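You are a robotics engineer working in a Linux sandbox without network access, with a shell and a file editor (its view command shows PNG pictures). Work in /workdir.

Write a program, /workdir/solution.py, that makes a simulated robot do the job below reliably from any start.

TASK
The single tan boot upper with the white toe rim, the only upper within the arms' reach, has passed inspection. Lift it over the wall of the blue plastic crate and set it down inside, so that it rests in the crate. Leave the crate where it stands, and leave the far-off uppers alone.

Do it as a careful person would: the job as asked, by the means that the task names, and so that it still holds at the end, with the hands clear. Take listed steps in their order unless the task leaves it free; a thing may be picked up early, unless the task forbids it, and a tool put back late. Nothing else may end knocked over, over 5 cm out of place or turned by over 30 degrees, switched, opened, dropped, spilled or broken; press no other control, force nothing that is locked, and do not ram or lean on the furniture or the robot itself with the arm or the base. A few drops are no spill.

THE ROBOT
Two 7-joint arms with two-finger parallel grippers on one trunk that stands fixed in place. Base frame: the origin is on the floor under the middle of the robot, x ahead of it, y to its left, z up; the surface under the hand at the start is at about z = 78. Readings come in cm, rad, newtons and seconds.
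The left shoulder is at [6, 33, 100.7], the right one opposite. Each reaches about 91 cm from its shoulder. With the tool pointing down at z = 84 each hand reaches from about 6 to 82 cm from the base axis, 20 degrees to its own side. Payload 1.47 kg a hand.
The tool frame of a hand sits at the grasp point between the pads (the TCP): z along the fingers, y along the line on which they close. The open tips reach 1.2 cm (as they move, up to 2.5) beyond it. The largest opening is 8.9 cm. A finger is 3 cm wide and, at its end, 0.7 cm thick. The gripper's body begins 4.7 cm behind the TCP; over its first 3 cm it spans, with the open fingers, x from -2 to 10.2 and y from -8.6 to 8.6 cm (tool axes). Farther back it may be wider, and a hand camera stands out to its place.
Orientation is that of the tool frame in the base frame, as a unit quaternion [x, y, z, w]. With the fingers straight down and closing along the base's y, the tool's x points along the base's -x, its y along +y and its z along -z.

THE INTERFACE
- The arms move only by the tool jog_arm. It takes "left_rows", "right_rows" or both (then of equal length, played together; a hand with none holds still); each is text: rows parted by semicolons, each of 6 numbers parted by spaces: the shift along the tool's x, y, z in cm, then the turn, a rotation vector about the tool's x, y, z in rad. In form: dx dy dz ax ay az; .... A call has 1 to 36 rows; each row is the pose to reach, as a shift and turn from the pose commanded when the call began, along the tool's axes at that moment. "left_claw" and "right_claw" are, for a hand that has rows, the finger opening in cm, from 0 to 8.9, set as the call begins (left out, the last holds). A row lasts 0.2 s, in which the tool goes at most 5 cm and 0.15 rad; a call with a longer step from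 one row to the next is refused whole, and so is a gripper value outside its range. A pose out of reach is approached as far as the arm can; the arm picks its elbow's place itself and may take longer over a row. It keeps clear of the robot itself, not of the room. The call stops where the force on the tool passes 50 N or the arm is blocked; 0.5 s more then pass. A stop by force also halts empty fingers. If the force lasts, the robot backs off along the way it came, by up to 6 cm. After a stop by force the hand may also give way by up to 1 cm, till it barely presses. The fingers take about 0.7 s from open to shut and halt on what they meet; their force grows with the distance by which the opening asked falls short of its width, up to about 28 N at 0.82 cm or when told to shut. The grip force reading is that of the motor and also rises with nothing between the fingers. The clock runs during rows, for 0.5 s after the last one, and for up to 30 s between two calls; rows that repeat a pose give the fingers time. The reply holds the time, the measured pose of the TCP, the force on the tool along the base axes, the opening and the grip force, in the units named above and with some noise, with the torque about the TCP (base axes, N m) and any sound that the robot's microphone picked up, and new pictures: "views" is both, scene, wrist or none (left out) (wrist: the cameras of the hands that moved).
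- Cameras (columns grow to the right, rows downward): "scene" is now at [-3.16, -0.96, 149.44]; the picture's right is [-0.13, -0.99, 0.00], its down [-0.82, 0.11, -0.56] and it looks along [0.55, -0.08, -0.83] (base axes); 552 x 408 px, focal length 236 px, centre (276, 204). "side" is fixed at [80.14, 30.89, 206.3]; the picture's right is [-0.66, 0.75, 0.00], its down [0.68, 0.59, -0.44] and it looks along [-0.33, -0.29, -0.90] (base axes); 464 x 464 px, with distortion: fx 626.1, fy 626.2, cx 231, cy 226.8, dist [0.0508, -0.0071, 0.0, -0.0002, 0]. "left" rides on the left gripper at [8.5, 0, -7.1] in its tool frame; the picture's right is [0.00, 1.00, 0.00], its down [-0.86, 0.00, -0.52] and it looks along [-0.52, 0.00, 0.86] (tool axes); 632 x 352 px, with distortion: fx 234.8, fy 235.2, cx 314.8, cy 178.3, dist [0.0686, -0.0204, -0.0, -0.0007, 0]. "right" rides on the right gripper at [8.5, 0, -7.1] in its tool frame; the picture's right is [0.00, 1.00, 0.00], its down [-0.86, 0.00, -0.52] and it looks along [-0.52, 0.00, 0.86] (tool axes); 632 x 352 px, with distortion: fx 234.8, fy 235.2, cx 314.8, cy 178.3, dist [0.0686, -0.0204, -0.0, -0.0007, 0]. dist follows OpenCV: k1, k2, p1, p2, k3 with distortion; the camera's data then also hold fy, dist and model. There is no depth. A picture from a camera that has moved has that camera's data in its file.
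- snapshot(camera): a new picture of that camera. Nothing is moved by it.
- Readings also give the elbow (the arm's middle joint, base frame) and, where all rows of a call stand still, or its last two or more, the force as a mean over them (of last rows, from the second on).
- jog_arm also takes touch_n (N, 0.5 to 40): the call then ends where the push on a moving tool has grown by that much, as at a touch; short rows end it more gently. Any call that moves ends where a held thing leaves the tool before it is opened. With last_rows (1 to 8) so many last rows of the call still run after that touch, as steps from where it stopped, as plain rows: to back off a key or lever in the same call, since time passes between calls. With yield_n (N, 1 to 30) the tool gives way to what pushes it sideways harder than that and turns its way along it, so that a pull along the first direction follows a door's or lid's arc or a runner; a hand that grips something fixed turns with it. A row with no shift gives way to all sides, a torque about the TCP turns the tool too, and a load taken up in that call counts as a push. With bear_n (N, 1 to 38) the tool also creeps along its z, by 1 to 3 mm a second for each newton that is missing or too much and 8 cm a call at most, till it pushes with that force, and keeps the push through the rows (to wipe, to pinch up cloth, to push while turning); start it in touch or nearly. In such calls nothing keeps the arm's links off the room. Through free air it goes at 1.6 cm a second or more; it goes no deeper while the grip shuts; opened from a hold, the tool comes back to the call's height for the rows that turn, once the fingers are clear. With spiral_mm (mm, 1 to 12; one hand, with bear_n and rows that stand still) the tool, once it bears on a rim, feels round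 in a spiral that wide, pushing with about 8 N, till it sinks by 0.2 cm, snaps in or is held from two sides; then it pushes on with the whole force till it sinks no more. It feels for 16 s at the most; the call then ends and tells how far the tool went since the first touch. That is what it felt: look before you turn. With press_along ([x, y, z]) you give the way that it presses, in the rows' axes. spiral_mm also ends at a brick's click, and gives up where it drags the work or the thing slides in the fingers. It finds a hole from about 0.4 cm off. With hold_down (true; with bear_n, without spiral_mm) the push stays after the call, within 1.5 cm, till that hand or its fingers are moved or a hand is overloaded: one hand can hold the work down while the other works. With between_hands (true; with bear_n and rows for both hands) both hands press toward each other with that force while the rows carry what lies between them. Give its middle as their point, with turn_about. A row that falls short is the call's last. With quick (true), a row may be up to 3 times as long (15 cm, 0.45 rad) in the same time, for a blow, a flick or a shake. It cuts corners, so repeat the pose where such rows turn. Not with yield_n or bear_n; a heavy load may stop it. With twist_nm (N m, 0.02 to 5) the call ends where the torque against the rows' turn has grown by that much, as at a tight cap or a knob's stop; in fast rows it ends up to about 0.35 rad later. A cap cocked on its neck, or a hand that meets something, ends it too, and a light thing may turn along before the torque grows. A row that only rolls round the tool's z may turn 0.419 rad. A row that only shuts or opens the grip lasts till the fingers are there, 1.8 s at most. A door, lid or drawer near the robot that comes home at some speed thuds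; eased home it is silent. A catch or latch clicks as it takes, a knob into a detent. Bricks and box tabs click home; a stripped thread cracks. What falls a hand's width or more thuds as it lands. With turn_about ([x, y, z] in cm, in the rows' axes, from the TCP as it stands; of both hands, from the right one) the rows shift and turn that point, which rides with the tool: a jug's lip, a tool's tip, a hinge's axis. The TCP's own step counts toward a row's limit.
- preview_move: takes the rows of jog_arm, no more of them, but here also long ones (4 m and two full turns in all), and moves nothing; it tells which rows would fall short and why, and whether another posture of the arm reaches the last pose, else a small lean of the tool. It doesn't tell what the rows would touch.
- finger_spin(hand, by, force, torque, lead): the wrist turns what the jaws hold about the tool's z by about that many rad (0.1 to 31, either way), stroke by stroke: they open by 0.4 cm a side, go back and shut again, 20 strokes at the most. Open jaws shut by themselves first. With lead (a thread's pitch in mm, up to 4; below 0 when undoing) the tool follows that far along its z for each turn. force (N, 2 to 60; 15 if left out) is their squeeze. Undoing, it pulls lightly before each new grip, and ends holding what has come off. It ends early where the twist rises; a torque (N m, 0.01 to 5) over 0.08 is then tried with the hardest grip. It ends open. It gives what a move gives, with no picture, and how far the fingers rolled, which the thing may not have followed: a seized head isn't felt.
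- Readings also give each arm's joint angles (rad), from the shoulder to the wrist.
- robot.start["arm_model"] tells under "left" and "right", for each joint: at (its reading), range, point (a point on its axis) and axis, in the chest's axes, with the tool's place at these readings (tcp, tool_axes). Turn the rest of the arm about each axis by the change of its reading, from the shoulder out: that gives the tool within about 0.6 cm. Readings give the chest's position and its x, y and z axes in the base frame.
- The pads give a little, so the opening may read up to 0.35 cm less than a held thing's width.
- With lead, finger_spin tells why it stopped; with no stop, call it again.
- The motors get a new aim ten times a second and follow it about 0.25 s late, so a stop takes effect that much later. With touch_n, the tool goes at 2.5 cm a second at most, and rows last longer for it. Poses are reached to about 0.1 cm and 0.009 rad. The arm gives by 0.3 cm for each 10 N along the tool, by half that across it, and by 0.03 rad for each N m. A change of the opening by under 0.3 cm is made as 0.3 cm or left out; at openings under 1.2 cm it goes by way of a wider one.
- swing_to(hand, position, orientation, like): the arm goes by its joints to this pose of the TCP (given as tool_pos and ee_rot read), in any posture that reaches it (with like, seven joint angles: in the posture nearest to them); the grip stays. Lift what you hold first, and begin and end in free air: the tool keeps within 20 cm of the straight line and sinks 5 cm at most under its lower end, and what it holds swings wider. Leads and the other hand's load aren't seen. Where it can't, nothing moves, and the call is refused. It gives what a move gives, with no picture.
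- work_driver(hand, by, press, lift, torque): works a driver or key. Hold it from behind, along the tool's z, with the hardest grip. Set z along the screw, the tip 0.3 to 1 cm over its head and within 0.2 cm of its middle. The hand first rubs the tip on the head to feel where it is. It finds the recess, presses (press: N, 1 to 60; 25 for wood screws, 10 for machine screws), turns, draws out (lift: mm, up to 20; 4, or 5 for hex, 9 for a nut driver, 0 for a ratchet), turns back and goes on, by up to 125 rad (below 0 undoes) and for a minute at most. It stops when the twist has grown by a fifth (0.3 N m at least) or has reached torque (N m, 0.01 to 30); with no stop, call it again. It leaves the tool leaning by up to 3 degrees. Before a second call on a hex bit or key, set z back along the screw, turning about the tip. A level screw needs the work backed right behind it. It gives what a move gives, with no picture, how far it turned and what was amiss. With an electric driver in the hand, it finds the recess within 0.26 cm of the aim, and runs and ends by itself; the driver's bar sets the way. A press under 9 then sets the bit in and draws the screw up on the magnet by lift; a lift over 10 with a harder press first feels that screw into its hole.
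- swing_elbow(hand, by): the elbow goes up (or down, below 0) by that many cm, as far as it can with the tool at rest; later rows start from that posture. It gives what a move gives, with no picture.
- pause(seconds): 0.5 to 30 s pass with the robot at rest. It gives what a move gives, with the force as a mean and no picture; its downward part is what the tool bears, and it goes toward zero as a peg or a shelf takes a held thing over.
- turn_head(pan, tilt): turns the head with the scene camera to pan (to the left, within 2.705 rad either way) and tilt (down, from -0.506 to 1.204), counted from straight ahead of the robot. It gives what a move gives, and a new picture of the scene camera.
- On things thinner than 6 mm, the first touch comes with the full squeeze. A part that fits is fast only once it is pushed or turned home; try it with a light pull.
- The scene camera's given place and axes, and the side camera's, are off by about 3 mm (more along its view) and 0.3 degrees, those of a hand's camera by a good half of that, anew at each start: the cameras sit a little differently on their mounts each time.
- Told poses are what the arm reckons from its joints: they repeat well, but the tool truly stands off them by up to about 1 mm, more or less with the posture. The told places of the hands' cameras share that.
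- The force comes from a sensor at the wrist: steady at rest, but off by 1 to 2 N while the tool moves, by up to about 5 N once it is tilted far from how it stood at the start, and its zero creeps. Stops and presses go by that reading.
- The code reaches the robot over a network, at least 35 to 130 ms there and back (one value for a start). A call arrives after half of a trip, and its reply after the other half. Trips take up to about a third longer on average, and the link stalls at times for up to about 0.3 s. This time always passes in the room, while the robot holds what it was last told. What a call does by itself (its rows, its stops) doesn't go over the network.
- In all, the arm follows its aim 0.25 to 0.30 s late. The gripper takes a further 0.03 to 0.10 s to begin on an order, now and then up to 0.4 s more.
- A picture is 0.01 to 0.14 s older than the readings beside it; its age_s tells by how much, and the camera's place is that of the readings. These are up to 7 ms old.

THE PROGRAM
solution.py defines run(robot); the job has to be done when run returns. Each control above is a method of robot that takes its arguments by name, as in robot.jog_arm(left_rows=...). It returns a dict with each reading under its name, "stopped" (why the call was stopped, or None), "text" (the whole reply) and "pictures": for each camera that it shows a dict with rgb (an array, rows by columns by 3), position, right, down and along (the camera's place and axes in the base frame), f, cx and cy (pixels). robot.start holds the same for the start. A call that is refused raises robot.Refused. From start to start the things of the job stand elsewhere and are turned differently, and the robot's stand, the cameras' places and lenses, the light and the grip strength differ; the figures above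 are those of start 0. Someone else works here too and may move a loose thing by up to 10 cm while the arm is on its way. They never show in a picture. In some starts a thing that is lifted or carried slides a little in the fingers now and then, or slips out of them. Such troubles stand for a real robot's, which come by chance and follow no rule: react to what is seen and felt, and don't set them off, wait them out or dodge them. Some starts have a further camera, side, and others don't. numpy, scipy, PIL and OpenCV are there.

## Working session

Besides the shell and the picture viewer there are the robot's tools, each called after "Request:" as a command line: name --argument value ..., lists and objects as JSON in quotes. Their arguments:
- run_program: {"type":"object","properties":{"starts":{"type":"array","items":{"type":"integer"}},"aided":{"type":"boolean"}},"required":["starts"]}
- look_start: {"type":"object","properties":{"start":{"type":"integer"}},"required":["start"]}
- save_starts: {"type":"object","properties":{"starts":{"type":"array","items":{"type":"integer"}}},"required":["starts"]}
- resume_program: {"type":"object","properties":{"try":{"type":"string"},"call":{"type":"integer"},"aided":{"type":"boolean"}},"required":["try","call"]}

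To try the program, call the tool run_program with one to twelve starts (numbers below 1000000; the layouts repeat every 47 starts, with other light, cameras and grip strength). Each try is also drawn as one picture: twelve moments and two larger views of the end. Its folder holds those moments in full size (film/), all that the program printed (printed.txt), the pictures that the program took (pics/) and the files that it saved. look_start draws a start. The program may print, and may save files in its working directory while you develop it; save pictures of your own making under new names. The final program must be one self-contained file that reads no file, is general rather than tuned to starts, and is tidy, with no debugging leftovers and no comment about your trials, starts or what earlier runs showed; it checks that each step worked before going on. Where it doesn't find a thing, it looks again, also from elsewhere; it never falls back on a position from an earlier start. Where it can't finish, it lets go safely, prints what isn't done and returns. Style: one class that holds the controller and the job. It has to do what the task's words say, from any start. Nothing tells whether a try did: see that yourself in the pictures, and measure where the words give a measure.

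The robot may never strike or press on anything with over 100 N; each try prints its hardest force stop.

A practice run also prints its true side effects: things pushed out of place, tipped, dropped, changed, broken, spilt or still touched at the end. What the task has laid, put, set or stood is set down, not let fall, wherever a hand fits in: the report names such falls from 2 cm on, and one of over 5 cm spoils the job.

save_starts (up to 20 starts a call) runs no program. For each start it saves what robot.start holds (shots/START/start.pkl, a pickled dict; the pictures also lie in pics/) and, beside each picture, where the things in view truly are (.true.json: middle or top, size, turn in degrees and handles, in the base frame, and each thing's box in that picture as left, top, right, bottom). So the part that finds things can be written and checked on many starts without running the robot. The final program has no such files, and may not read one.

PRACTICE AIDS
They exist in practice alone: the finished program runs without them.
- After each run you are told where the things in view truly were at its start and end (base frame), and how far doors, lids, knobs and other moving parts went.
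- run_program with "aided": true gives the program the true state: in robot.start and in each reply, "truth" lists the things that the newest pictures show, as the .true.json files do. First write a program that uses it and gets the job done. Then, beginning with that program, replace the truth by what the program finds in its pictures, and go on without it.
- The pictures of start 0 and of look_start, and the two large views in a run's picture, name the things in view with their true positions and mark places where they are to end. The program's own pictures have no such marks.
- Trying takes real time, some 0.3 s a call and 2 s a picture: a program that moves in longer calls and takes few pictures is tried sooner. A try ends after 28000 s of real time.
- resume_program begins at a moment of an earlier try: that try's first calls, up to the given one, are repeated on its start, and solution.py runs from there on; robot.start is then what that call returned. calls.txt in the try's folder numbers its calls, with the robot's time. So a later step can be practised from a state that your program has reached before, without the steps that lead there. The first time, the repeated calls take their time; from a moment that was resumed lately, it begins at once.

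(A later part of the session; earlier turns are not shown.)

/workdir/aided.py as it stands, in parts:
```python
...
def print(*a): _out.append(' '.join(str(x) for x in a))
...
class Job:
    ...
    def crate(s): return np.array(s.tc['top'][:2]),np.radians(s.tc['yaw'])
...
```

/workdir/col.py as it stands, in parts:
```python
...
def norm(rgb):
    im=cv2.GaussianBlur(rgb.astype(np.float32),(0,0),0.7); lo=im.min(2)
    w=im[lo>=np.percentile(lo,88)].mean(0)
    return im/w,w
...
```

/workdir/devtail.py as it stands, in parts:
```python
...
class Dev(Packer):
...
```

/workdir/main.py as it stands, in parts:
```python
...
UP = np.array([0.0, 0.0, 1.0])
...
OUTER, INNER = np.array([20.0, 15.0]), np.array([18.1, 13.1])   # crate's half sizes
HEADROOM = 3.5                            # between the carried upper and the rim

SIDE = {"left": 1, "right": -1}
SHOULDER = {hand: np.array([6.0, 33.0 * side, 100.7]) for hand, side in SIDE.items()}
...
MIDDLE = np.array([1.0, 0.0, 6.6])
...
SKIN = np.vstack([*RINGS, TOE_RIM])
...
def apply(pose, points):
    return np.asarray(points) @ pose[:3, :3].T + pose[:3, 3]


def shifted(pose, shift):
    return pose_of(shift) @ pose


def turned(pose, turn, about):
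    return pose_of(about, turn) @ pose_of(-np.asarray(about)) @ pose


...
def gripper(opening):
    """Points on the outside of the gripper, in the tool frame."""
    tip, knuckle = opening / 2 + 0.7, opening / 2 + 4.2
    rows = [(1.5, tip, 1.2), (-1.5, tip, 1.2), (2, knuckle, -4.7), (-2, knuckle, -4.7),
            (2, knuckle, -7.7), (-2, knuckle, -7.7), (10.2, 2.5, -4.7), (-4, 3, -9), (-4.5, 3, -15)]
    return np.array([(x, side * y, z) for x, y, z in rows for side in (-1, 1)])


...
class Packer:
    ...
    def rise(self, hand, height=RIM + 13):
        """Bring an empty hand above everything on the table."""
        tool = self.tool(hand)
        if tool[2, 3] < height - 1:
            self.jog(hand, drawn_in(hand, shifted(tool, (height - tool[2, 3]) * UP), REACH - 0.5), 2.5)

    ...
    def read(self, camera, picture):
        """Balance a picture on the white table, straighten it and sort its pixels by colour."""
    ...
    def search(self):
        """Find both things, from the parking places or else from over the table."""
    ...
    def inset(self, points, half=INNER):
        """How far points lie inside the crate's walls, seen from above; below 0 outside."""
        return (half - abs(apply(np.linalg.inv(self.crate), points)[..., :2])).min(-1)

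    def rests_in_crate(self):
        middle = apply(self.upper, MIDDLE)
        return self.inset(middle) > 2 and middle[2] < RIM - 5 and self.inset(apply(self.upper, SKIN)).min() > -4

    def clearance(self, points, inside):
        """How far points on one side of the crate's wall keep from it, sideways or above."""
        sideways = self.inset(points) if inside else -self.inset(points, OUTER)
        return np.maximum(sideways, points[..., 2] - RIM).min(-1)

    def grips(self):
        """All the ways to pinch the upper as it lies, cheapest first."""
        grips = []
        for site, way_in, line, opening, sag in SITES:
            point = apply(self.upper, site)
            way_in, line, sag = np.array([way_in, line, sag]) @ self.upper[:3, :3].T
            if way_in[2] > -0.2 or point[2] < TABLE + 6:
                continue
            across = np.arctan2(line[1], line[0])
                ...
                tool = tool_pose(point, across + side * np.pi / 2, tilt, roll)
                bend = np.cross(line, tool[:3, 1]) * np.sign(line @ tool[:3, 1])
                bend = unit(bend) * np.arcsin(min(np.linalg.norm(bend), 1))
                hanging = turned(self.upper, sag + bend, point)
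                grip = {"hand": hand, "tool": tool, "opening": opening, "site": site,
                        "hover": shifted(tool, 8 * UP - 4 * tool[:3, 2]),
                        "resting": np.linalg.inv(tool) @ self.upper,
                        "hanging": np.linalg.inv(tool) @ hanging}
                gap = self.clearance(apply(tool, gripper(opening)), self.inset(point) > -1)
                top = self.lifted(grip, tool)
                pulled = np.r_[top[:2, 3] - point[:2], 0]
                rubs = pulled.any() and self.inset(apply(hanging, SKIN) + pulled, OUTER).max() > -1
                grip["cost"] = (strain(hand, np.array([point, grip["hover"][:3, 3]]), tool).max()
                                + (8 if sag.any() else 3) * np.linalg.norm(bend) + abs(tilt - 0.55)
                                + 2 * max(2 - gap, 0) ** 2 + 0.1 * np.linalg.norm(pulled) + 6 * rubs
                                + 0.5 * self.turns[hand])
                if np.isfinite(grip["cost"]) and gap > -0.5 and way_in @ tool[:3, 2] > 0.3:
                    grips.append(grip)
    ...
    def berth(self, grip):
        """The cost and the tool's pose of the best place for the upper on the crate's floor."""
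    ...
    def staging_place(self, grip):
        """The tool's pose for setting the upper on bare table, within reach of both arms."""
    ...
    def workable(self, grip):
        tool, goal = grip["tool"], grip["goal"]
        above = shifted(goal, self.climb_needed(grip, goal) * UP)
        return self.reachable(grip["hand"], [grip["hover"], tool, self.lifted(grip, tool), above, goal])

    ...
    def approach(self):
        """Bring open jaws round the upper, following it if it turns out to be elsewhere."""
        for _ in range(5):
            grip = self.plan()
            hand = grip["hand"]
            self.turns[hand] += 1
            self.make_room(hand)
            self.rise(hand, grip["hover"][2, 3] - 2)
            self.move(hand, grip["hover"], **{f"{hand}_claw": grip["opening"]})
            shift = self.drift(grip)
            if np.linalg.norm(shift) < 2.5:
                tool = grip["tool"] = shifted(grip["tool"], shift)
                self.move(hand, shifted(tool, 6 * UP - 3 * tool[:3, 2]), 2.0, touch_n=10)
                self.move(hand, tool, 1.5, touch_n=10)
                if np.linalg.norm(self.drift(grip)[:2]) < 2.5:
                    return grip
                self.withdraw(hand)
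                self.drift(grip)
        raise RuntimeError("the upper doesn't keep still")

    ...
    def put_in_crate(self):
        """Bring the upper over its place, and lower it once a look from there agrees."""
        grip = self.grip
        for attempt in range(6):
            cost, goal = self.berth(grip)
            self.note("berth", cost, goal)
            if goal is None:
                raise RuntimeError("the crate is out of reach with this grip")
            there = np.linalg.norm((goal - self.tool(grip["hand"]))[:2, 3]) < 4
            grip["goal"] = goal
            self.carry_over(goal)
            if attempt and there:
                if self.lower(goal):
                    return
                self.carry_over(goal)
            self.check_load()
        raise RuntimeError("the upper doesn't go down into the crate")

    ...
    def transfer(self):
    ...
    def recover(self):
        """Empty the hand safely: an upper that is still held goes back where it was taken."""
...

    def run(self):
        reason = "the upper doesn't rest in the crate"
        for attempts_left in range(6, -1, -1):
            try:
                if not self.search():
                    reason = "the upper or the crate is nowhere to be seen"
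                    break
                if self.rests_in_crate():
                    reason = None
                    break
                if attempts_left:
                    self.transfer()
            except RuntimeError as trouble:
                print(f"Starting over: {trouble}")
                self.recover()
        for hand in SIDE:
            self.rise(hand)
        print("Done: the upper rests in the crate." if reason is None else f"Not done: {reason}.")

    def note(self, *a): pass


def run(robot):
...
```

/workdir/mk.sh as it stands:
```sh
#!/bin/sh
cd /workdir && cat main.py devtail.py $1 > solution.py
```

```bash
cd /workdir && for d in 018_start25 018_start30; do echo $d; sed -n '/== pick_up/,/== let_go/p' runs/$d/log.txt | cut -c1-125; done; echo; sed -n '/== recover/,$p' runs/018_start7/log.txt | grep -v "fit\|^==" | cut -c1-150 | head -40
```

```text
018_start25
== pick_up
#18 t35 jog_arm right [ 49.8 -33.9  91.3] [80. 36. -0.] F[ 0.3 -1.3  2.7] op 0.76 el[  9. -44. 128.]  
#19 t36 jog_arm right [ 49.7 -35.8  93.1] [80. 35. -0.] F[ 0.7  0.9 -1.1] op 0.68 el[  8. -44. 128.]  
#20 t38 jog_arm right [ 49.8 -35.9  98.3] [80. 35.  0.] F[ 0.9  1.1 -1.3] op 0.68 el[  7. -43. 129.]  
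#21 t40 jog_arm right [ 49.8 -35.8 113.7] [80. 35.  0.] F[ 0.6  1.  -1.2] op 0.68 el[  6. -43. 129.]  
== check_load
    fit 154.1 199.9 146.2 [ 51.6 -35.2 107. ]
    hang [ 52.  -36.3 100.4] ypr[65. -2. -7.]
== put_in_crate
    berth 0.2 [62.3  0.9 92.4] ypr[ 11. -36. 180.]
#25 t43 jog_arm right [ 56.9 -15.2 113. ] [41. 36.  0.] F[ 0.1  0.3 -0.9] op 0.68 el[  6. -36. 130.]  
#26 t45 jog_arm right [ 56.9 -15.1 113.1] [41. 36.  0.] F[0.2 0.6 0.1] op 4.99 el[  6. -36. 130.]  
#27 t47 jog_arm right [ 56.9 -15.1 113.1] [41. 36.  0.] F[0.3 0.8 0.1] op 0.4 el[  6. -36. 130.]  
#28 t49 jog_arm right [ 62.4   0.8 112.5] [10. 36.  0.] F[0.  0.1 0.1] op 0.4 el[ 14. -26. 128.]  
== check_load
    fit 70.4 111.1 56.4 [ 60.7  -0.6 102.8]
    hang [58.  -1.9 96.9] ypr[ -8.  14. -15.]
    berth 1.0 [64.   1.  92.4] ypr[ 16. -36. 180.]
#32 t51 jog_arm right [ 62.5   0.9 118.9] [10. 36.  0.] F[-0.4  0.2 -1.3] op 0.4 el[ 15. -25. 128.]  
#33 t52 jog_arm right [ 64.   1. 119.] [16. 35. -1.] F[-0.1  0.5 -1.3] op 0.4 el[ 16. -25. 128.]  
== lower
#34 t62 jog_arm right [63.9  1.  97.3] [15. 35.  1.] F[-0.2 -0.3  2.2] op 0.36 el[ 17. -23. 126.] stopped in row 28 (right ha
== let_go
018_start30
== pick_up
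#19 t38 jog_arm left [ 49.7 -27.1  91.3] [-95.  46.   0.] F[ 1.2 -0.5  0.1] op 0.68 el[ 23.  18. 120.]  
#20 t39 jog_arm left [ 49.6 -27.1  93.1] [-95.  46.  -0.] F[ 1.2 -0.8 -2.4] op 0.64 el[ 22.  18. 120.]  
#21 t40 jog_arm left [ 49.7 -27.2  98.2] [-95.  46.  -0.] F[ 0.8 -0.4 -3.1] op 0.59 el[ 21.  18. 121.]  
#22 t43 jog_arm left [ 49.8 -27.  113.8] [-95.  46.  -0.] F[ 0.8 -0.6 -2.5] op 0.59 el[ 21.  19. 122.]  
== check_load
    fit 92.9 136.9 86.3 [ 50.7 -26.6 107.1]
    hang [ 50.6 -27.7 100.5] ypr[76.  1. -1.]
== put_in_crate
    berth 0.1 [64.  22.5 92.4] ypr[  1. -46. 180.]
#26 t47 jog_arm left [ 59.9   8.3 112.4] [-26.  46.  -0.] F[-0.2  0.5 -3.4] op 0.64 el[  8.  32. 130.]  
#27 t49 jog_arm left [ 59.9   8.2 112.4] [-26.  46.  -0.] F[-0.3  0.9 -2.1] op 5.04 el[  8.  32. 130.]  
#28 t51 jog_arm left [ 59.9   8.3 112.4] [-26.  46.  -0.] F[-0.2  0.6 -2.3] op 0.11 el[  8.  32. 130.]  
#29 t53 jog_arm left [ 64.1  22.4 111.9] [ 1. 46. -0.] F[-0.2  0.4 -2. ] op 0.11 el[  8.  33. 130.]  
== check_load
    fit 78.7 120.1 66.8 [ 61.7  20.7 103.4]
    hang [63.1 19.8 96.9] ypr[-179.    4.    8.]
    berth 0.1 [64.2 23.2 92.4] ypr[ -5. -46. 180.]
#33 t54 jog_arm left [ 64.1  22.4 115.2] [ 1. 46. -0.] F[-0.4  0.3 -3.3] op 0.11 el[  7.  33. 130.]  
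#34 t56 jog_arm left [ 64.1  23.2 115. ] [-5. 46. -0.] F[-0.6  0.1 -3.3] op 0.11 el[  7.  33. 130.]  
== lower
#35 t64 jog_arm left [64.1 23.2 95.4] [-6. 46.  0.] F[ 0.3 -0.3  1.4] op 0.11 el[ 15.  31. 129.] stopped in row 27 (left hand
== let_go

#30 t55 jog_arm left [ 58.6  29.  112.6] [-58.  46.   0.] F[ 0.  -0.6 -0.2] op 8.88 el[  8.  34. 130.]  
#31 t57 jog_arm left [ 57.1  31.4 123.3] [-58.  46.   0.] F[ 0.3 -0.7 -0.3] op 8.88 el[  8.  35. 130.]  
#32 t60 jog_arm left [ 25.8  45.8 122.1] [-50.  78.  -1.] F[-0.2 -1.2 -1.1] op 8.88 el[-16.  33. 120.]  
#33 t61 turn_head right [ 26.1 -45.9 122. ] [51. 77.  1.] F[ 0.3 -0.3 -0.1] op 8.88 el[-19. -36. 117.]  
    L5 observe True crate [57.5 34.   0. ] ypr[108.   0.   0.] upper [43.8  6.5 84.7] ypr[ 176.    4. -104.] [42.5  0.1 83. ]
    plan 3.2 left open7.0 [42.3  1.9 90.9] ypr[ -9. -14. 157.] -> [56.6 30.9 92.1] ypr[-32. -14. 157.]
#38 t66 jog_arm left [ 41.8   3.6 102.4] [ -9.  14. -23.] F[-0.1 -0.3  0.3] op 7.0 el[ -4.  20. 125.]  
    L6 observe True crate [57.  33.5  0. ] ypr[108.   0.   0.] upper [43.5  6.4 85.6] ypr[ 178.    6. -108.] [42.5  0.1 83.4]
#42 t69 jog_arm left [41.5  2.6 99.9] [ -9.  14. -23.] F[-0.1 -0.4  0. ] op 7.0 el[ -4.  20. 126.]  
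#43 t73 jog_arm left [42.   1.2 91.4] [ -9.  14. -23.] F[0.2 0.1 0.5] op 7.0 el[ -1.  19. 126.]  
    L7 observe True crate [57.  33.5  0. ] ypr[108.   0.   0.] upper [44.4  4.4 84.9] ypr[ 175.   -0. -110.] [42.9 -1.8 82.6]
#47 t77 jog_arm left [ 41.2   2.9 103. ] [ -9.  15. -23.] F[ 0.1 -0.2 -0.1] op 7.0 el[ -5.  20. 125.]  
    L8 observe True crate [57.  33.2  0. ] ypr[107.   0.   0.] upper [43.9  4.4 85.3] ypr[ 175.    2. -110.] [42.5 -1.8 83. ]
    plan 3.0 left open7.0 [42.6 -0.8 91. ] ypr[ -6. -14. 157.] -> [56.3 29.2 92.2] ypr[-34. -14. 157.]
#52 t80 jog_arm left [ 41.9   0.8 102.5] [ -6.  14. -23.] F[ 0.2 -0.3 -0.2] op 7.0 el[ -4.  20. 125.]  
    L9 observe True crate [57.  33.2  0. ] ypr[107.   0.   0.] upper [43.9  4.4 85.3] ypr[ 175.    2. -110.] [42.5 -1.8 83. ]
#56 t83 jog_arm left [42.   0.5 99.7] [ -6.  14. -23.] F[ 0.1 -0.4  0. ] op 7.0 el[ -4.  19. 125.]  
#57 t87 jog_arm left [42.6 -0.8 91. ] [ -6.  14. -23.] F[0.1 0.  0.4] op 7.0 el[ -0.  18. 126.]  
    L10 observe True crate [57.  33.2  0. ] ypr[107.   0.   0.] upper [45.   1.8 84.4] ypr[ 167.   -2. -109.] [42.5 -4.  82.3]
#61 t91 jog_arm left [42.6 -0.8 91. ] [ -6.  14. -23.] F[ 0.3 -0.6  0.6] op 0.2 el[ -0.  18. 126.]  
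#62 t92 jog_arm left [42.7 -3.8 93.1] [ -6.  14. -23.] F[0.2 0.1 0.8] op 0.2 el[ -0.  17. 125.]  
#63 t93 jog_arm left [42.5 -3.9 97.9] [ -6.  14. -23.] F[ 0.3 -0.4 -1.2] op 0.2 el[ -2.  18. 125.]  
#64 t95 jog_arm left [ 42.7  -3.8 113.3] [ -6.  14. -23.] F[-0.2 -0.4 -1.5] op 0.2 el[ -1.  20. 126.]  
    hang [ 45.2   0.6 106.3] ypr[ 150.   -8. -123.]
    berth 0.4 [57.6 29.4 92.2] ypr[-29. -14. 157.]
#68 t97 jog_arm left [ 42.7  -3.8 115.7] [ -6.  14. -23.] F[ 0.1 -0.1 -1.6] op 0.2 el[ -1.  20. 127.]  
#69 t101 jog_arm left [ 57.5  29.5 115.5] [-30.  14. -23.] F[ 0.3  0.1 -1.1] op 0.2 el[ 16.  39. 128.]  
    hang [ 61.8  33.  108. ] ypr[ 131.   -1. -124.]
    berth 0.5 [58.  29.9 92.2] ypr[-30. -14. 157.]
#73 t102 jog_arm left [ 58.   29.8 116.3] [-29.  14. -23.] F[ 0.3 -0.1 -1.3] op 0.2 el[ 17.  39. 128.]  
#74 t112 jog_arm left [58.2 29.9 94.3] [-30.  14. -23.] F[0.9 0.6 2.2] op 0.2 el[ 17.  41. 127.]  
#75 t114 jog_arm left [58.1 30.1 91.1] [-29.  15. -23.] F[3.5 1.2 3.5] op 0.2 el[ 18.  41. 127.]  
#76 t116 jog_arm left [58.1 30.1 91.1] [-29.  15. -23.] F[ 0.1 -0.2  0.1] op 6.96 el[ 18.  41. 127.]  
#77 t118 jog_arm left [ 58.   31.8 102.5] [-29.  14. -23.] F[0.2 0.1 0.3] op 6.96 el[ 15.  39. 128.]  
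#78 t120 jog_arm left [ 58.   31.8 108. ] [-29.  14. -23.] F[0.2 0.  0.1] op 6.96 el[ 15.  39. 128.]  
#79 t123 jog_arm left [ 26.  46. 122.] [-50.  77.  -1.] F[ 0.4 -0.9 -0.8] op 6.96 el[  2.  25. 129.]  
#80 t124 turn_head right [ 26.1 -46.  122. ] [51. 77.  1.] F[-0.4 -0.4  0.6] op 8.88 el[-19. -36. 117.]  
    L13 observe True crate [57.5 33.8  0. ] ypr[108.   0.   0.] upper [59.8 31.9 88. ] ypr[ 131.    5. -113.] [54.7 28.5 85.4]
#84 t128 jog_arm left [ 44.8  29.4 116. ] [-5. 46.  0.] F[-0.1 -0.4 -1. ] op 6.96 el[  5.   4. 108.]  
    L14 observe True crate [57.2 34.   0. ] ypr[107.   0.   0.] upper [59.8 30.7 88.1] ypr[ 130.   -7. -112.] [54.3 27.7 85.7]
```

View /workdir/runs/018_start27/film.png

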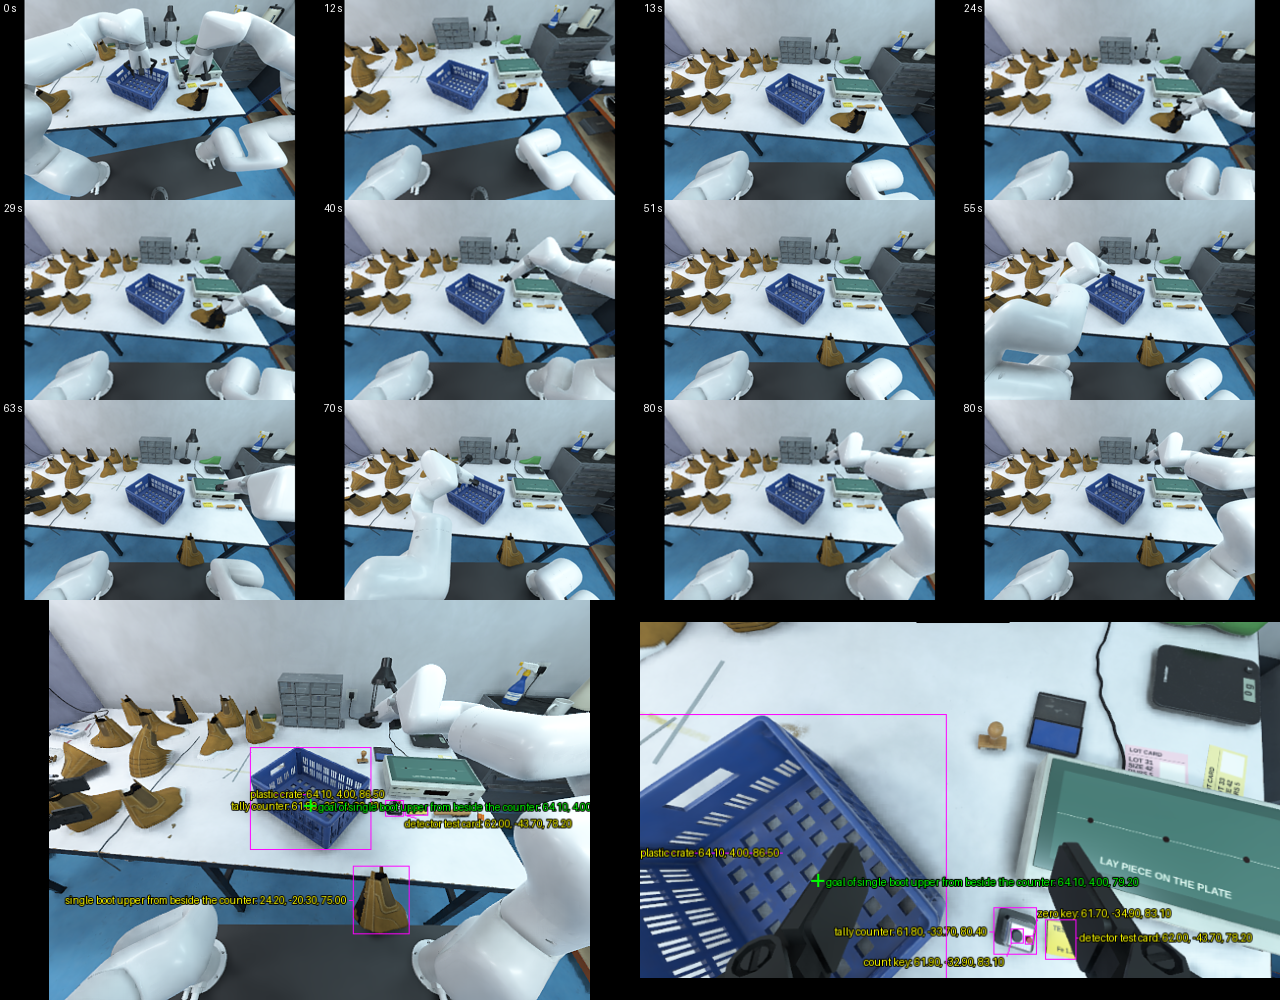

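```bash
cd /workdir && cat > t_move.py <<'E'


_plan = Dev.plan
def plan(s):
    k = int(abs(s.robot.start['left_tool_pos'][0]) * 100)
    s.count = getattr(s, 'count', 0) + 1
    if s.count == 1:
        a = k % 8 * np.pi / 4
        s.upper = shifted(s.upper, 9 * np.array([np.cos(a), np.sin(a), 0])); print('belief off toward', k % 8 * 45)
        return _plan(s)
    if s.count == 2:
        g = _plan(s); goal = s.staging_place(g)
        if goal is None: print('no staging place'); return g
        turn = [-0.9, 0.6, -0.5, 1.0][k % 4] * (1 if g['hand'] == 'left' else -1)
        t = turned(goal, turn * UP, apply(goal @ g['resting'], MIDDLE))
        g['goal'] = t
        if not s.workable(g) or s.inset(apply(t @ g['resting'], SKIN), OUTER).max() > -1: g['goal'] = goal; turn = 0
        print('staging', g['hand'], g['tool'][:3, 3], '->', g['goal'][:3, 3], turn)
        return dict(g, staging=True)
    return _plan(s)
Dev.plan = plan
E
./mk.sh t_move.py
```

```text
(no output)
```

Request:
run_program --starts '[0,19,24,31,5]'

```text
start 0: the program ran to its end; ended at 115 s after 76 calls; force stops 0; side effects: none; picture: runs/019_start0/film.png
truly, at the start (base frame, cm): single boot upper from beside the counter middle [43.1, -35.5, 84.6]; pass crate top [55.4, 13.9, 79.2], turned 174.0 degrees; plastic crate middle [55.4, 13.9, 86.5], turned 174.0 degrees; count key middle [61.9, -28.9, 83.1], slid to -0.0 (shut 0.0, open 0.5); zero key middle [61.8, -30.9, 83.1], slid to -0.0 (shut 0.0, open 0.5); tally counter middle [61.9, -29.7, 80.4], turned -92.0 degrees; detector test card middle [62.5, -39.8, 78.2], turned -86.0 degrees
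truly, at the end (base frame, cm): single boot upper from beside the counter middle [57.6, 12.7, 85.8]; pass crate top [55.4, 13.9, 79.2], turned 174.0 degrees; plastic crate middle [55.4, 13.9, 86.5], turned 174.0 degrees
truly, parts that move: count key slides from 0 (shut) to 5 (open) mm: -0 at the start, -0 to -0 on the way, -0 at the end; zero key slides from 0 (shut) to 5 (open) mm: -0 at the start, -0 to -0 on the way, -0 at the end; detector power key slides from 0 (shut) to 2 (open) mm: -0 at the start, -0 to -0 on the way, -0 at the end
belief off toward 0
staging right [ 43.  -36.9  91.2] -> [ 40.2 -20.5  91.2] 0.9
Done: the upper rests in the crate.

start 19: the program ran to its end; ended at 117 s after 77 calls; force stops 0; side effects: none; picture: runs/019_start19/film.png
truly, at the start (base frame, cm): single boot upper from beside the counter middle [52.1, -29.5, 84.6]; pass crate top [71.1, 25.5, 79.2], turned -103.0 degrees; count key middle [69.7, -20.2, 83.1], slid to -0.0 (shut 0.0, open 0.5); zero key middle [69.9, -22.2, 83.1], slid to -0.0 (shut 0.0, open 0.5); tally counter middle [69.8, -21.0, 80.4], turned -84.0 degrees; plastic crate middle [71.1, 25.5, 86.5], turned -103.0 degrees; detector test card middle [71.9, -30.9, 78.2], turned -78.0 degrees
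truly, at the end (base frame, cm): single boot upper from beside the counter middle [69.6, 20.5, 85.8]; pass crate top [71.1, 25.5, 79.2], turned -103.0 degrees; plastic crate middle [71.1, 25.5, 86.5], turned -103.0 degrees
truly, parts that move: count key slides from 0 (shut) to 5 (open) mm: -0 at the start, -0 to -0 on the way, -0 at the end; zero key slides from 0 (shut) to 5 (open) mm: -0 at the start, -0 to -0 on the way, -0 at the end; detector power key slides from 0 (shut) to 2 (open) mm: -0 at the start, -0 to -0 on the way, -0 at the end
belief off toward 180
staging left [ 52.2 -30.9  91.2] -> [42.2 19.1 91.2] 0
Done: the upper rests in the crate.

start 24: the program ran to its end; ended at 120 s after 76 calls; force stops 0; side effects: none; picture: runs/019_start24/film.png
truly, at the start (base frame, cm): single boot upper from beside the counter middle [46.4, -35.0, 84.6]; pass crate top [62.0, 12.4, 79.2], turned 113.0 degrees; plastic crate middle [62.0, 12.4, 86.5], turned 113.0 degrees; count key middle [65.5, -29.4, 83.1], slid to -0.0 (shut 0.0, open 0.5); zero key middle [65.3, -31.4, 83.1], slid to -0.0 (shut 0.0, open 0.5); tally counter middle [65.4, -30.2, 80.4], turned -95.0 degrees; detector test card middle [65.5, -40.3, 78.2], turned -89.0 degrees
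truly, at the end (base frame, cm): single boot upper from beside the counter middle [62.5, 9.7, 85.8]; pass crate top [62.0, 12.4, 79.2], turned 113.0 degrees; plastic crate middle [62.0, 12.4, 86.5], turned 113.0 degrees
truly, parts that move: count key slides from 0 (shut) to 5 (open) mm: -0 at the start, -0 to -0 on the way, -0 at the end; zero key slides from 0 (shut) to 5 (open) mm: -0 at the start, -0 to -0 on the way, -0 at the end; detector power key slides from 0 (shut) to 2 (open) mm: -0 at the start, -0 to -0 on the way, -0 at the end
belief off toward 225
staging left [ 46.1 -36.5  91.2] -> [ 44.9 -26.4  91.2] 0.6
Done: the upper rests in the crate.

start 31: the program ran to its end; ended at 112 s after 77 calls; force stops 0; side effects: none; picture: runs/019_start31/film.png
truly, at the start (base frame, cm): single boot upper from beside the counter middle [55.3, -19.6, 84.6]; pass crate top [73.5, 31.2, 79.2], turned -39.0 degrees; plastic crate middle [73.5, 31.2, 86.5], turned -39.0 degrees; count key middle [72.8, -10.2, 83.1], slid to -0.0 (shut 0.0, open 0.5); zero key middle [73.0, -12.2, 83.1], slid to -0.0 (shut 0.0, open 0.5); tally counter middle [72.9, -11.0, 80.4], turned -83.0 degrees; detector test card middle [75.1, -20.8, 78.2], turned -77.0 degrees
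truly, at the end (base frame, cm): single boot upper from beside the counter middle [74.9, 29.0, 85.8]; pass crate top [73.5, 31.2, 79.2], turned -39.0 degrees; plastic crate middle [73.5, 31.2, 86.5], turned -39.0 degrees
truly, parts that move: count key slides from 0 (shut) to 5 (open) mm: -0 at the start, -0 to -0 on the way, -0 at the end; zero key slides from 0 (shut) to 5 (open) mm: -0 at the start, -0 to -0 on the way, -0 at the end; detector power key slides from 0 (shut) to 2 (open) mm: -0 at the start, -0 to -0 on the way, -0 at the end
belief off toward 315
staging left [ 55.4 -21.   91.2] -> [50.6  1.7 91.2] 1.0
Done: the upper rests in the crate.

start 5: the program ran to its end; ended at 124 s after 80 calls; force stops 0; side effects: none; picture: runs/019_start5/film.png
truly, at the start (base frame, cm): single boot upper from beside the counter middle [44.1, -28.5, 84.6]; pass crate top [71.6, 20.7, 79.2], turned 68.0 degrees; zero key middle [62.8, -23.9, 83.1], slid to -0.0 (shut 0.0, open 0.5); count key middle [62.9, -21.9, 83.1], slid to -0.0 (shut 0.0, open 0.5); plastic crate middle [71.6, 20.7, 86.5], turned 68.0 degrees; tally counter middle [62.9, -22.7, 80.4], turned -92.0 degrees; detector test card middle [63.5, -32.7, 78.2], turned -86.0 degrees; suede brush middle [61.0, -47.2, 79.4], turned -84.0 degrees
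truly, at the end (base frame, cm): single boot upper from beside the counter middle [74.0, 23.2, 85.8]; pass crate top [71.6, 20.7, 79.2], turned 68.0 degrees; plastic crate middle [71.6, 20.7, 86.5], turned 68.0 degrees
truly, parts that move: zero key slides from 0 (shut) to 5 (open) mm: -0 at the start, -0 to -0 on the way, -0 at the end; count key slides from 0 (shut) to 5 (open) mm: -0 at the start, -0 to -0 on the way, -0 at the end; detector power key slides from 0 (shut) to 2 (open) mm: -0 at the start, -0 to -0 on the way, -0 at the end
belief off toward 0
staging left [ 44.  -29.9  91.2] -> [40.  -3.9 91.2] 0
Done: the upper rests in the crate.
```

```bash
cd /workdir && python3 - <<'E'
s=open('main.py').read()
s=s.replace('''    def grips(self):''','''    def room(self, grip):
        """How far the open gripper keeps from the crate's wall where it pinches."""
        tool = grip["tool"]
        return self.clearance(apply(tool, gripper(grip["opening"])), self.inset(tool[:3, 3]) > -1)

    def grips(self):''')
s=s.replace('''                gap = self.clearance(apply(tool, gripper(opening)), self.inset(point) > -1)
''','''                gap = self.room(grip)
''')
s=s.replace("            if np.linalg.norm(shift) < 2.5:\n","            if np.linalg.norm(shift) < 2.5 and self.room(grip) > -1:\n")
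a=s.index("    def run(self)"); b=s.index("    def note(self")
s=s[:a]+'''    def pack(self):
        """Move the upper, as often as it takes, till a fresh look finds it in the crate."""
        for attempts_left in range(ATTEMPTS, -1, -1):
            try:
                if not self.search():
                    return "Not done: the upper or the crate is nowhere to be seen on the table."
                if self.rests_in_crate():
                    return "Done: the upper rests in the crate."
                if attempts_left:
                    self.transfer()
            except RuntimeError as trouble:
                print(f"Starting over: {trouble}.")
                self.recover()
        return "Not done: the upper doesn't rest in the crate."

    def run(self):
        try:
            print(self.pack())
            for hand in SIDE:
                self.rise(hand)
        except RuntimeError as trouble:
            print(f"Not done: {trouble}.")

'''+s[b:]
s=s.replace('''HEADROOM = 3.5                            # between the carried upper and the rim
''','''HEADROOM = 3.5                            # between the carried upper and the rim
ATTEMPTS = 6
''')
open('main.py','w').write(s)
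E
cat > mkfinal.py <<'E'
import re
s=open('/workdir/main.py').read()
s=s.replace("    def note(self, *a): pass\n\n","")
s=re.sub(r"^ *self\.note\(.*\n","",s,flags=re.M)
s=s.replace("            cost, goal = self.berth(grip)\n","            _, goal = self.berth(grip)\n")
open('/workdir/solution.py','w').write(s)
E
python3 mkfinal.py && python3 -c "import solution" && wc -l solution.py && awk 'length>110{print FILENAME": "FNR": "length}' solution.py; sed -n '/def find_crate/,$p' solution.py
```

```text
733 solution.py
solution.py: 285: 112
solution.py: 458: 112
solution.py: 561: 115
    def find_crate(self):
        images = [np.select([view["hidden"] | view["tan"] | view["dark"], view["blue"]], [-0.02, 1], -0.4)
                  .astype(np.float32) for view in self.views]
        places = self.heaps(images, 12, 1.0)[:2]
        if not places:
            return False
        seeds = [pose_of(place * (1, 1, 0), yaw * UP) for place in places
                 for yaw in np.arange(0, np.pi, np.pi / 6)]
        if self.crate is not None:
            seeds.append(self.crate)
        score = self.scorer(images, places[0], BOX[None])
        fits = [climb(score, seed, (0, 0, 0), (4, 4, 0, 0, 0, 0.25), 2) for seed in seeds]
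        value, crate = climb(score, max(fits, key=lambda fit: fit[0])[1], (0, 0, 0), (1, 1, 0, 0, 0, 0.06), 3)
        if value < 300:
            return False
        self.crate = crate
        return True

    def upper_evidence(self):
        """Per view, how much each pixel speaks for the upper; the crate may be hiding it."""
        images = []
        for view in self.views:
            crate = silhouette(project(view, apply(self.crate, BOX[None])), view["tan"].shape) > 0
            images.append(np.select([view["tan"], view["hidden"], view["dark"], crate],
                                    [1, 0, 0.4, -0.25], -1).astype(np.float32))
        return images

    def doubt(self, pose):
        """What speaks against a pose, in square cm: the upper hangs from the jaws or has support."""
        if self.grip is not None:
            slide = apply(pose, self.grip["site"]) - apply(self.upper, self.grip["site"])
            swing = 3 - (pose[:3, :3] * self.upper[:3, :3]).sum()
            return 4 * max(np.linalg.norm(slide) - 1, 0) + 30 * swing
        skin = apply(pose, SKIN)
        inset = self.inset(skin)
        on_wall = inset.min() < -4 and inset.max() > 2
        return 12 if on_wall else 6 * max(skin[:, 2].min() - FLOOR - 0.5, 0)

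    def fit_upper(self, images, seeds):
        """The score and the best pose near one of the seeds; the score is 0 for a poor likeness."""
        near = apply(seeds[0], MIDDLE)
        evidence = self.scorer(images, near, SLICES)

        def score(pose):
            return evidence(pose) - self.doubt(pose)

        fits = [climb(score, seed, MIDDLE, (3, 3, 0, 0, 0, 0.3), 2) for seed in seeds]
        fits.sort(key=lambda fit: -fit[0])
        level, plain = climb(score, fits[0][1], MIDDLE, (1, 1, 0, 0, 0, 0.08), 3)
        value, pose = max((climb(score, fit[1], MIDDLE, (1.5, 1.5, 1.5, 0.15, 0.15, 0.15), 3)
                           for fit in fits[:4]), key=lambda fit: fit[0])
        if plain[2, 2] > 0.999 and level > 0.93 * value:
            value, pose = level, plain
        most = self.scorer([abs(image) for image in images], near, SLICES)(pose)
        return (value if value > max(20, 0.4 * most) else 0), pose

    def table_share(self, place):
        """How much of what is seen round a place is the white table."""
        angle = np.linspace(0, 2 * np.pi, 48, endpoint=False)
        ring = np.c_[place[0] + 16 * np.cos(angle), place[1] + 16 * np.sin(angle), np.full(48, TABLE)]
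        seen = np.array([sample(view, ~view["hidden"], ring) for view in self.views])
        light = np.array([sample(view, view["light"], ring) for view in self.views])
        return ((light & seen).any(0) | ~seen.any(0) | (self.inset(ring, OUTER) > 0)).mean()

    def ruled_out(self, place):
        """Whether a place is off the table or among the uppers that are to be left alone."""
        if self.inset(place, OUTER) > 0:
            return False
        return (place[0] < 28 or np.hypot(*place[:2]) > 85 or self.table_share(place) < 0.5
                or any(np.linalg.norm(place - other) < 25 for other in self.others))

    def find_upper(self):
        images = self.upper_evidence()
        places = self.heaps(images, 8, 0.8)
        if self.others is None:
            self.others = [place for place in places if np.hypot(*place[:2]) > 80 and place[1] > 45]
        fits = []
        if self.upper is not None:
            value, pose = self.fit_upper(images, [self.upper])
            fits.append((1.15 * value, pose))
        for place in [place for place in places if not self.ruled_out(place)][:3]:
            ground = FLOOR if self.inset(place) > 0 else TABLE
            seeds = []
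            for roll, yaw in itertools.product(RESTING_ROLLS, np.arange(0, 2 * np.pi, np.pi / 6)):
                seed = pose_of(turn=yaw * UP) @ pose_of(turn=(roll, 0, 0))
                middle = np.r_[place[:2], ground + (5.0 if roll else MIDDLE[2])]
                seeds.append(shifted(seed, middle - apply(seed, MIDDLE)))
            fits.append(self.fit_upper(images, seeds))
        fits = [fit for fit in fits if fit[0] and not self.ruled_out(apply(fit[1], MIDDLE))]
        if fits:
            self.upper = max(fits, key=lambda fit: fit[0])[1]
        return bool(fits)

    def observe(self):
        self.look()
        self.find_crate()
        return self.crate is not None and self.find_upper()

    def look_down_on(self, place):
        hand = min(SIDE, key=lambda side: np.linalg.norm(place - SHOULDER[side]))
        outward = unit((place - SHOULDER[hand]) * (1, 1, 0))
        goal = tool_pose(np.r_[place[:2], RIM + 21] - 10 * outward, np.arctan2(outward[1], outward[0]), 0.8)
        self.make_room(hand)
        self.rise(hand)
        self.jog(hand, drawn_in(hand, goal))
        return self.observe()

    def search(self):
        """Find both things, from the parking places or else from over the table."""
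        for hand in SIDE:
            self.park(hand)
        self.command("turn_head", pan=0.0, tilt=0.8)
        if self.observe():
            middle = apply(self.upper, MIDDLE)
            if self.inset(middle) < -3 or self.look_down_on(middle):
                return True
        places = [] if self.crate is None else [self.crate[:3, 3] + TABLE * UP]
        places += [np.array([x, y, TABLE]) for x, y in ((50, -35), (55, 0), (55, 35), (80, -20))]
        return any(self.look_down_on(place) for place in places)

    # ---- planning

    def inset(self, points, half=INNER):
        """How far points lie inside the crate's walls, seen from above; below 0 outside."""
        return (half - abs(apply(np.linalg.inv(self.crate), points)[..., :2])).min(-1)

    def rests_in_crate(self):
        middle = apply(self.upper, MIDDLE)
        return self.inset(middle) > 2 and middle[2] < RIM - 5 and self.inset(apply(self.upper, SKIN)).min() > -4

    def clearance(self, points, inside):
        """How far points on one side of the crate's wall keep from it, sideways or above."""
        sideways = self.inset(points) if inside else -self.inset(points, OUTER)
        return np.maximum(sideways, points[..., 2] - RIM).min(-1)

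    def room(self, grip):
        """How far the open gripper keeps from the crate's wall where it pinches."""
        tool = grip["tool"]
        return self.clearance(apply(tool, gripper(grip["opening"])), self.inset(tool[:3, 3]) > -1)

    def grips(self):
        """All the ways to pinch the upper as it lies, cheapest first."""
        grips = []
        for site, way_in, line, opening, sag in SITES:
            point = apply(self.upper, site)
            way_in, line, sag = np.array([way_in, line, sag]) @ self.upper[:3, :3].T
            if way_in[2] > -0.2 or point[2] < TABLE + 6:
                continue
            across = np.arctan2(line[1], line[0])
            for hand, side, tilt, roll in itertools.product(
                    SIDE, (-1, 1), (0.0, 0.25, 0.45, 0.62, 0.8), (0.0, -0.2, 0.2, -0.4, 0.4)):
                tool = tool_pose(point, across + side * np.pi / 2, tilt, roll)
                bend = np.cross(line, tool[:3, 1]) * np.sign(line @ tool[:3, 1])
                bend = unit(bend) * np.arcsin(min(np.linalg.norm(bend), 1))
                hanging = turned(self.upper, sag + bend, point)
                grip = {"hand": hand, "tool": tool, "opening": opening, "site": site,
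                        "hover": shifted(tool, 8 * UP - 4 * tool[:3, 2]),
                        "resting": np.linalg.inv(tool) @ self.upper,
                        "hanging": np.linalg.inv(tool) @ hanging}
                gap = self.room(grip)
                top = self.lifted(grip, tool)
                pulled = np.r_[top[:2, 3] - point[:2], 0]
                rubs = pulled.any() and self.inset(apply(hanging, SKIN) + pulled, OUTER).max() > -1
                grip["cost"] = (strain(hand, np.array([point, grip["hover"][:3, 3]]), tool).max()
                                + (8 if sag.any() else 3) * np.linalg.norm(bend) + abs(tilt - 0.55)
                                + 2 * max(2 - gap, 0) ** 2 + 0.1 * np.linalg.norm(pulled) + 6 * rubs
                                + 0.5 * self.turns[hand])
                if np.isfinite(grip["cost"]) and gap > -0.5 and way_in @ tool[:3, 2] > 0.3:
                    grips.append(grip)
        return sorted(grips, key=lambda grip: grip["cost"])

    @staticmethod
    def climb_needed(grip, tool):
        """How far the tool has to rise for the hanging upper to pass over the rim."""
        return RIM + HEADROOM - apply(tool @ grip["hanging"], SKIN)[:, 2].min()

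    def lifted(self, grip, tool):
        return drawn_in(grip["hand"], shifted(tool, max(self.climb_needed(grip, tool), 0) * UP))

    def off_the_wall(self, grip):
        """The tool's pose with the upper just raised, and drawn back if it is near the crate."""
        load = np.vstack([apply(grip["tool"] @ grip[shape], SKIN) for shape in ("resting", "hanging")])
        shifts = np.array(list(itertools.product(range(-3, 4), range(-3, 4), [2])))
        gaps = -self.inset(load + shifts[:, None], OUTER).max(1)
        gains = np.minimum(gaps, 3) - 0.5 * np.linalg.norm(shifts[:, :2], axis=1)
        return shifted(grip["tool"], shifts[gains.argmax()])

    def berth(self, grip):
        """The cost and the tool's pose of the best place for the upper on the crate's floor."""
        hand, start = grip["hand"], grip["tool"]
        depth = start[2, 3] - max(apply(start @ grip["resting"], SKIN)[:, 2].min(), TABLE)
        start = shifted(start, (FLOOR + depth) * UP - start[:3, 3])
        rise = self.climb_needed(grip, start) * UP
        load = np.vstack([apply(grip[shape], SKIN) for shape in ("resting", "hanging")])
        nudges = np.array(list(itertools.product(np.arange(-6, 6.1, 0.75), np.arange(-4, 4.1, 0.5))))
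        best = (np.inf, None)
        for yaw in np.radians(np.arange(0, 360, 5)):
            local = pose_of(turn=yaw * UP) @ start
            extent = apply(local, load)[:, :2]
            low, high = extent.min(0), extent.max(0)
            room = INNER - (high - low) / 2 - abs(nudges)
            fits = room.min(1) > 0
            if not fits.any():
                continue
            tool = self.crate @ shifted(local, np.r_[-(low + high) / 2, 0])
            shifts = nudges[fits] @ self.crate[:3, :2].T
            gap = self.clearance(apply(tool, gripper(grip["opening"])) + shifts[:, None], True)
            places = tool[:3, 3] + shifts
            cost = (np.maximum(strain(hand, places, tool), strain(hand, places + rise, tool))
                    + (np.maximum(4 - room[fits], 0) ** 2).sum(1) / 2
                    + np.where(gap > 0, 2 * np.maximum(2 - gap, 0) ** 2, np.inf))
            if "goal" in grip:
                cost += 0.1 * np.linalg.norm(places - grip["goal"][:3, 3], axis=1)
            if cost.min() < best[0]:
                best = (cost.min(), shifted(tool, shifts[cost.argmin()]))
        return best

    def staging_place(self, grip):
        """The tool's pose for setting the upper on bare table, within reach of both arms."""
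        hand, tool = grip["hand"], grip["tool"]
        shifts = np.array(list(itertools.product(np.arange(-30, 31, 2.0), np.arange(-50, 51, 2.0), [0])))
        skin = apply(self.upper, SKIN)
        foot = np.c_[skin[:, :2], np.full(len(skin), TABLE)] + shifts[:, None]
        free = self.inset(foot, OUTER).max(1) < -3
        for view in self.views:
            things = [silhouette(project(view, pieces), view["light"].shape)
                      for pieces in (apply(self.upper, SKIN[None]), apply(self.crate, BOX[None]))]
            bare = view["light"] | view["hidden"] | ndimage.binary_dilation(sum(things), iterations=4)
            free &= sample(view, ndimage.binary_erosion(bare, iterations=2, border_value=1), foot, 1).all(1)
        places = tool[:3, 3] + shifts
        farthest = np.max([np.linalg.norm(places - shoulder, axis=1) for shoulder in SHOULDER.values()], 0)
        cost = np.where(free & (np.linalg.norm(shifts, axis=1) > 5), farthest + strain(hand, places, tool), np.inf)
        return shifted(tool, shifts[cost.argmin()]) if np.isfinite(cost.min()) else None

    def plan(self):
        """The best grip that an arm can carry through; failing that, one for a move on the table."""
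        grips, totals = self.grips(), []
        for grip in grips:
            if len(totals) >= 8 and grip["cost"] > sorted(total for total, _ in totals)[7]:
                break
            cost, grip["goal"] = self.berth(grip)
            totals.append((grip["cost"] + cost, grip))
        for total, grip in sorted(totals, key=lambda entry: entry[0])[:8]:
            if np.isfinite(total) and self.workable(grip):
                return dict(grip, staging=False)
        for grip in grips[:4]:
            grip["goal"] = self.staging_place(grip)
            if grip["goal"] is not None and self.workable(grip):
                return dict(grip, staging=True)
        raise RuntimeError("neither arm can take the upper where it lies")

    def workable(self, grip):
        tool, goal = grip["tool"], grip["goal"]
        above = shifted(goal, self.climb_needed(grip, goal) * UP)
        return self.reachable(grip["hand"], [grip["hover"], tool, self.lifted(grip, tool), above, goal])

    # ---- the job

    def approach(self):
        """Bring open jaws round the upper, following it if it turns out to be elsewhere."""
        for _ in range(5):
            grip = self.plan()
            hand = grip["hand"]
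            self.turns[hand] += 1
            self.make_room(hand)
            self.rise(hand, grip["hover"][2, 3] - 2)
            self.move(hand, grip["hover"], **{f"{hand}_claw": grip["opening"]})
            shift = self.drift(grip)
            if np.linalg.norm(shift) < 2.5 and self.room(grip) > -1:
                tool = grip["tool"] = shifted(grip["tool"], shift)
                self.move(hand, shifted(tool, 6 * UP - 3 * tool[:3, 2]), 2.0, touch_n=10)
                self.move(hand, tool, 1.5, touch_n=10)
                if np.linalg.norm(self.drift(grip)[:2]) < 2.5:
                    return grip
                self.withdraw(hand)
                self.drift(grip)
        raise RuntimeError("the upper doesn't keep still")

    def drift(self, grip):
        """Look again and tell how far the place to pinch is from where the grip has it."""
        if not self.observe() or self.rests_in_crate():
            raise RuntimeError("the upper isn't where it was")
        tool = self.upper @ np.linalg.inv(grip["resting"])
        aligned = tool[:3, 1] @ grip["tool"][:3, 1] > 0.95
        return tool[:3, 3] - grip["tool"][:3, 3] if aligned else np.full(3, np.inf)

    def withdraw(self, hand):
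        tool = self.tool(hand)
        self.jog(hand, drawn_in(hand, shifted(tool, 8 * UP - 4 * tool[:3, 2]), REACH), 1.5)

    def holding(self):
        return LEATHER[0] < self.state[f"{self.grip['hand']}_opening"] < LEATHER[1]

    def pick_up(self, grip):
        hand, tool = grip["hand"], self.off_the_wall(grip)
        self.grip = grip
        self.jaws(hand, 0.0)
        if not self.holding():
            raise RuntimeError("the jaws missed the upper")
        for goal in (tool, shifted(tool, 5 * UP), self.lifted(grip, tool)):
            self.move(hand, goal, 2.0)
        self.check_load()

    def check_load(self):
        """See that the upper is in the jaws, how it hangs there, and where the crate is now."""
        if not self.holding():
            raise RuntimeError("the upper has slipped out")
        grip, tool = self.grip, self.tool(self.grip["hand"])
        self.look()
        self.find_crate()
        self.upper = tool @ grip["hanging"]
        value, pose = self.fit_upper(self.upper_evidence(), [self.upper])
        if value:
            grip["hanging"] = np.linalg.inv(tool) @ pose

    def carry_over(self, goal):
        """Take the upper to above the goal, higher than the rim all the way."""
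        grip, hand = self.grip, self.grip["hand"]
        if self.climb_needed(grip, self.tool(hand)) > 1:
            self.move(hand, self.lifted(grip, self.tool(hand)), 2.0)
        self.move(hand, self.lifted(grip, goal), 2.5)

    def lower(self, goal):
        """Lower the upper till something bears it, and tell whether that is the ground."""
        hand = self.grip["hand"]
        self.jog(hand, shifted(goal, -1.2 * UP), 0.8, touch_n=5)
        return apply(self.tool(hand) @ self.grip["hanging"], SKIN)[:, 2].min() < FLOOR + 3

    def put_in_crate(self):
        """Bring the upper over its place, and lower it once a look from there agrees."""
        grip = self.grip
        for attempt in range(6):
            _, goal = self.berth(grip)
            if goal is None:
                raise RuntimeError("the crate is out of reach with this grip")
            there = np.linalg.norm((goal - self.tool(grip["hand"]))[:2, 3]) < 4
            grip["goal"] = goal
            self.carry_over(goal)
            if attempt and there:
                if self.lower(goal):
                    return
                self.carry_over(goal)
            self.check_load()
        raise RuntimeError("the upper doesn't go down into the crate")

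    def put_on_table(self, goal):
        if np.linalg.norm((goal - self.tool(self.grip["hand"]))[:2, 3]) > 2:
            self.carry_over(goal)
            self.move(self.grip["hand"], shifted(goal, 6 * UP), 2.0)
        if not self.lower(goal):
            raise RuntimeError("the upper met something on the way down")

    def let_go(self):
        grip, self.grip = self.grip, None
        self.upper = self.tool(grip["hand"]) @ grip["resting"]
        self.jaws(grip["hand"], grip["opening"])
        self.withdraw(grip["hand"])

    def transfer(self):
        grip = self.approach()
        self.pick_up(grip)
        if grip["staging"]:
            self.put_on_table(grip["goal"])
        else:
            self.put_in_crate()
        self.let_go()

    def recover(self):
        """Empty the hand safely: an upper that is still held goes back where it was taken."""
        if self.grip is None:
            return
        try:
            if self.holding():
                self.put_on_table(self.grip["tool"])
        except RuntimeError as trouble:
            print(f"While putting the upper back: {trouble}")
        self.let_go()

    def pack(self):
        """Move the upper, as often as it takes, till a fresh look finds it in the crate."""
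        for attempts_left in range(ATTEMPTS, -1, -1):
            try:
                if not self.search():
                    return "Not done: the upper or the crate is nowhere to be seen on the table."
                if self.rests_in_crate():
                    return "Done: the upper rests in the crate."
                if attempts_left:
                    self.transfer()
            except RuntimeError as trouble:
                print(f"Starting over: {trouble}.")
                self.recover()
        return "Not done: the upper doesn't rest in the crate."

    def run(self):
        try:
            print(self.pack())
            for hand in SIDE:
                self.rise(hand)
        except RuntimeError as trouble:
            print(f"Not done: {trouble}.")


def run(robot):
    Packer(robot).run()
```

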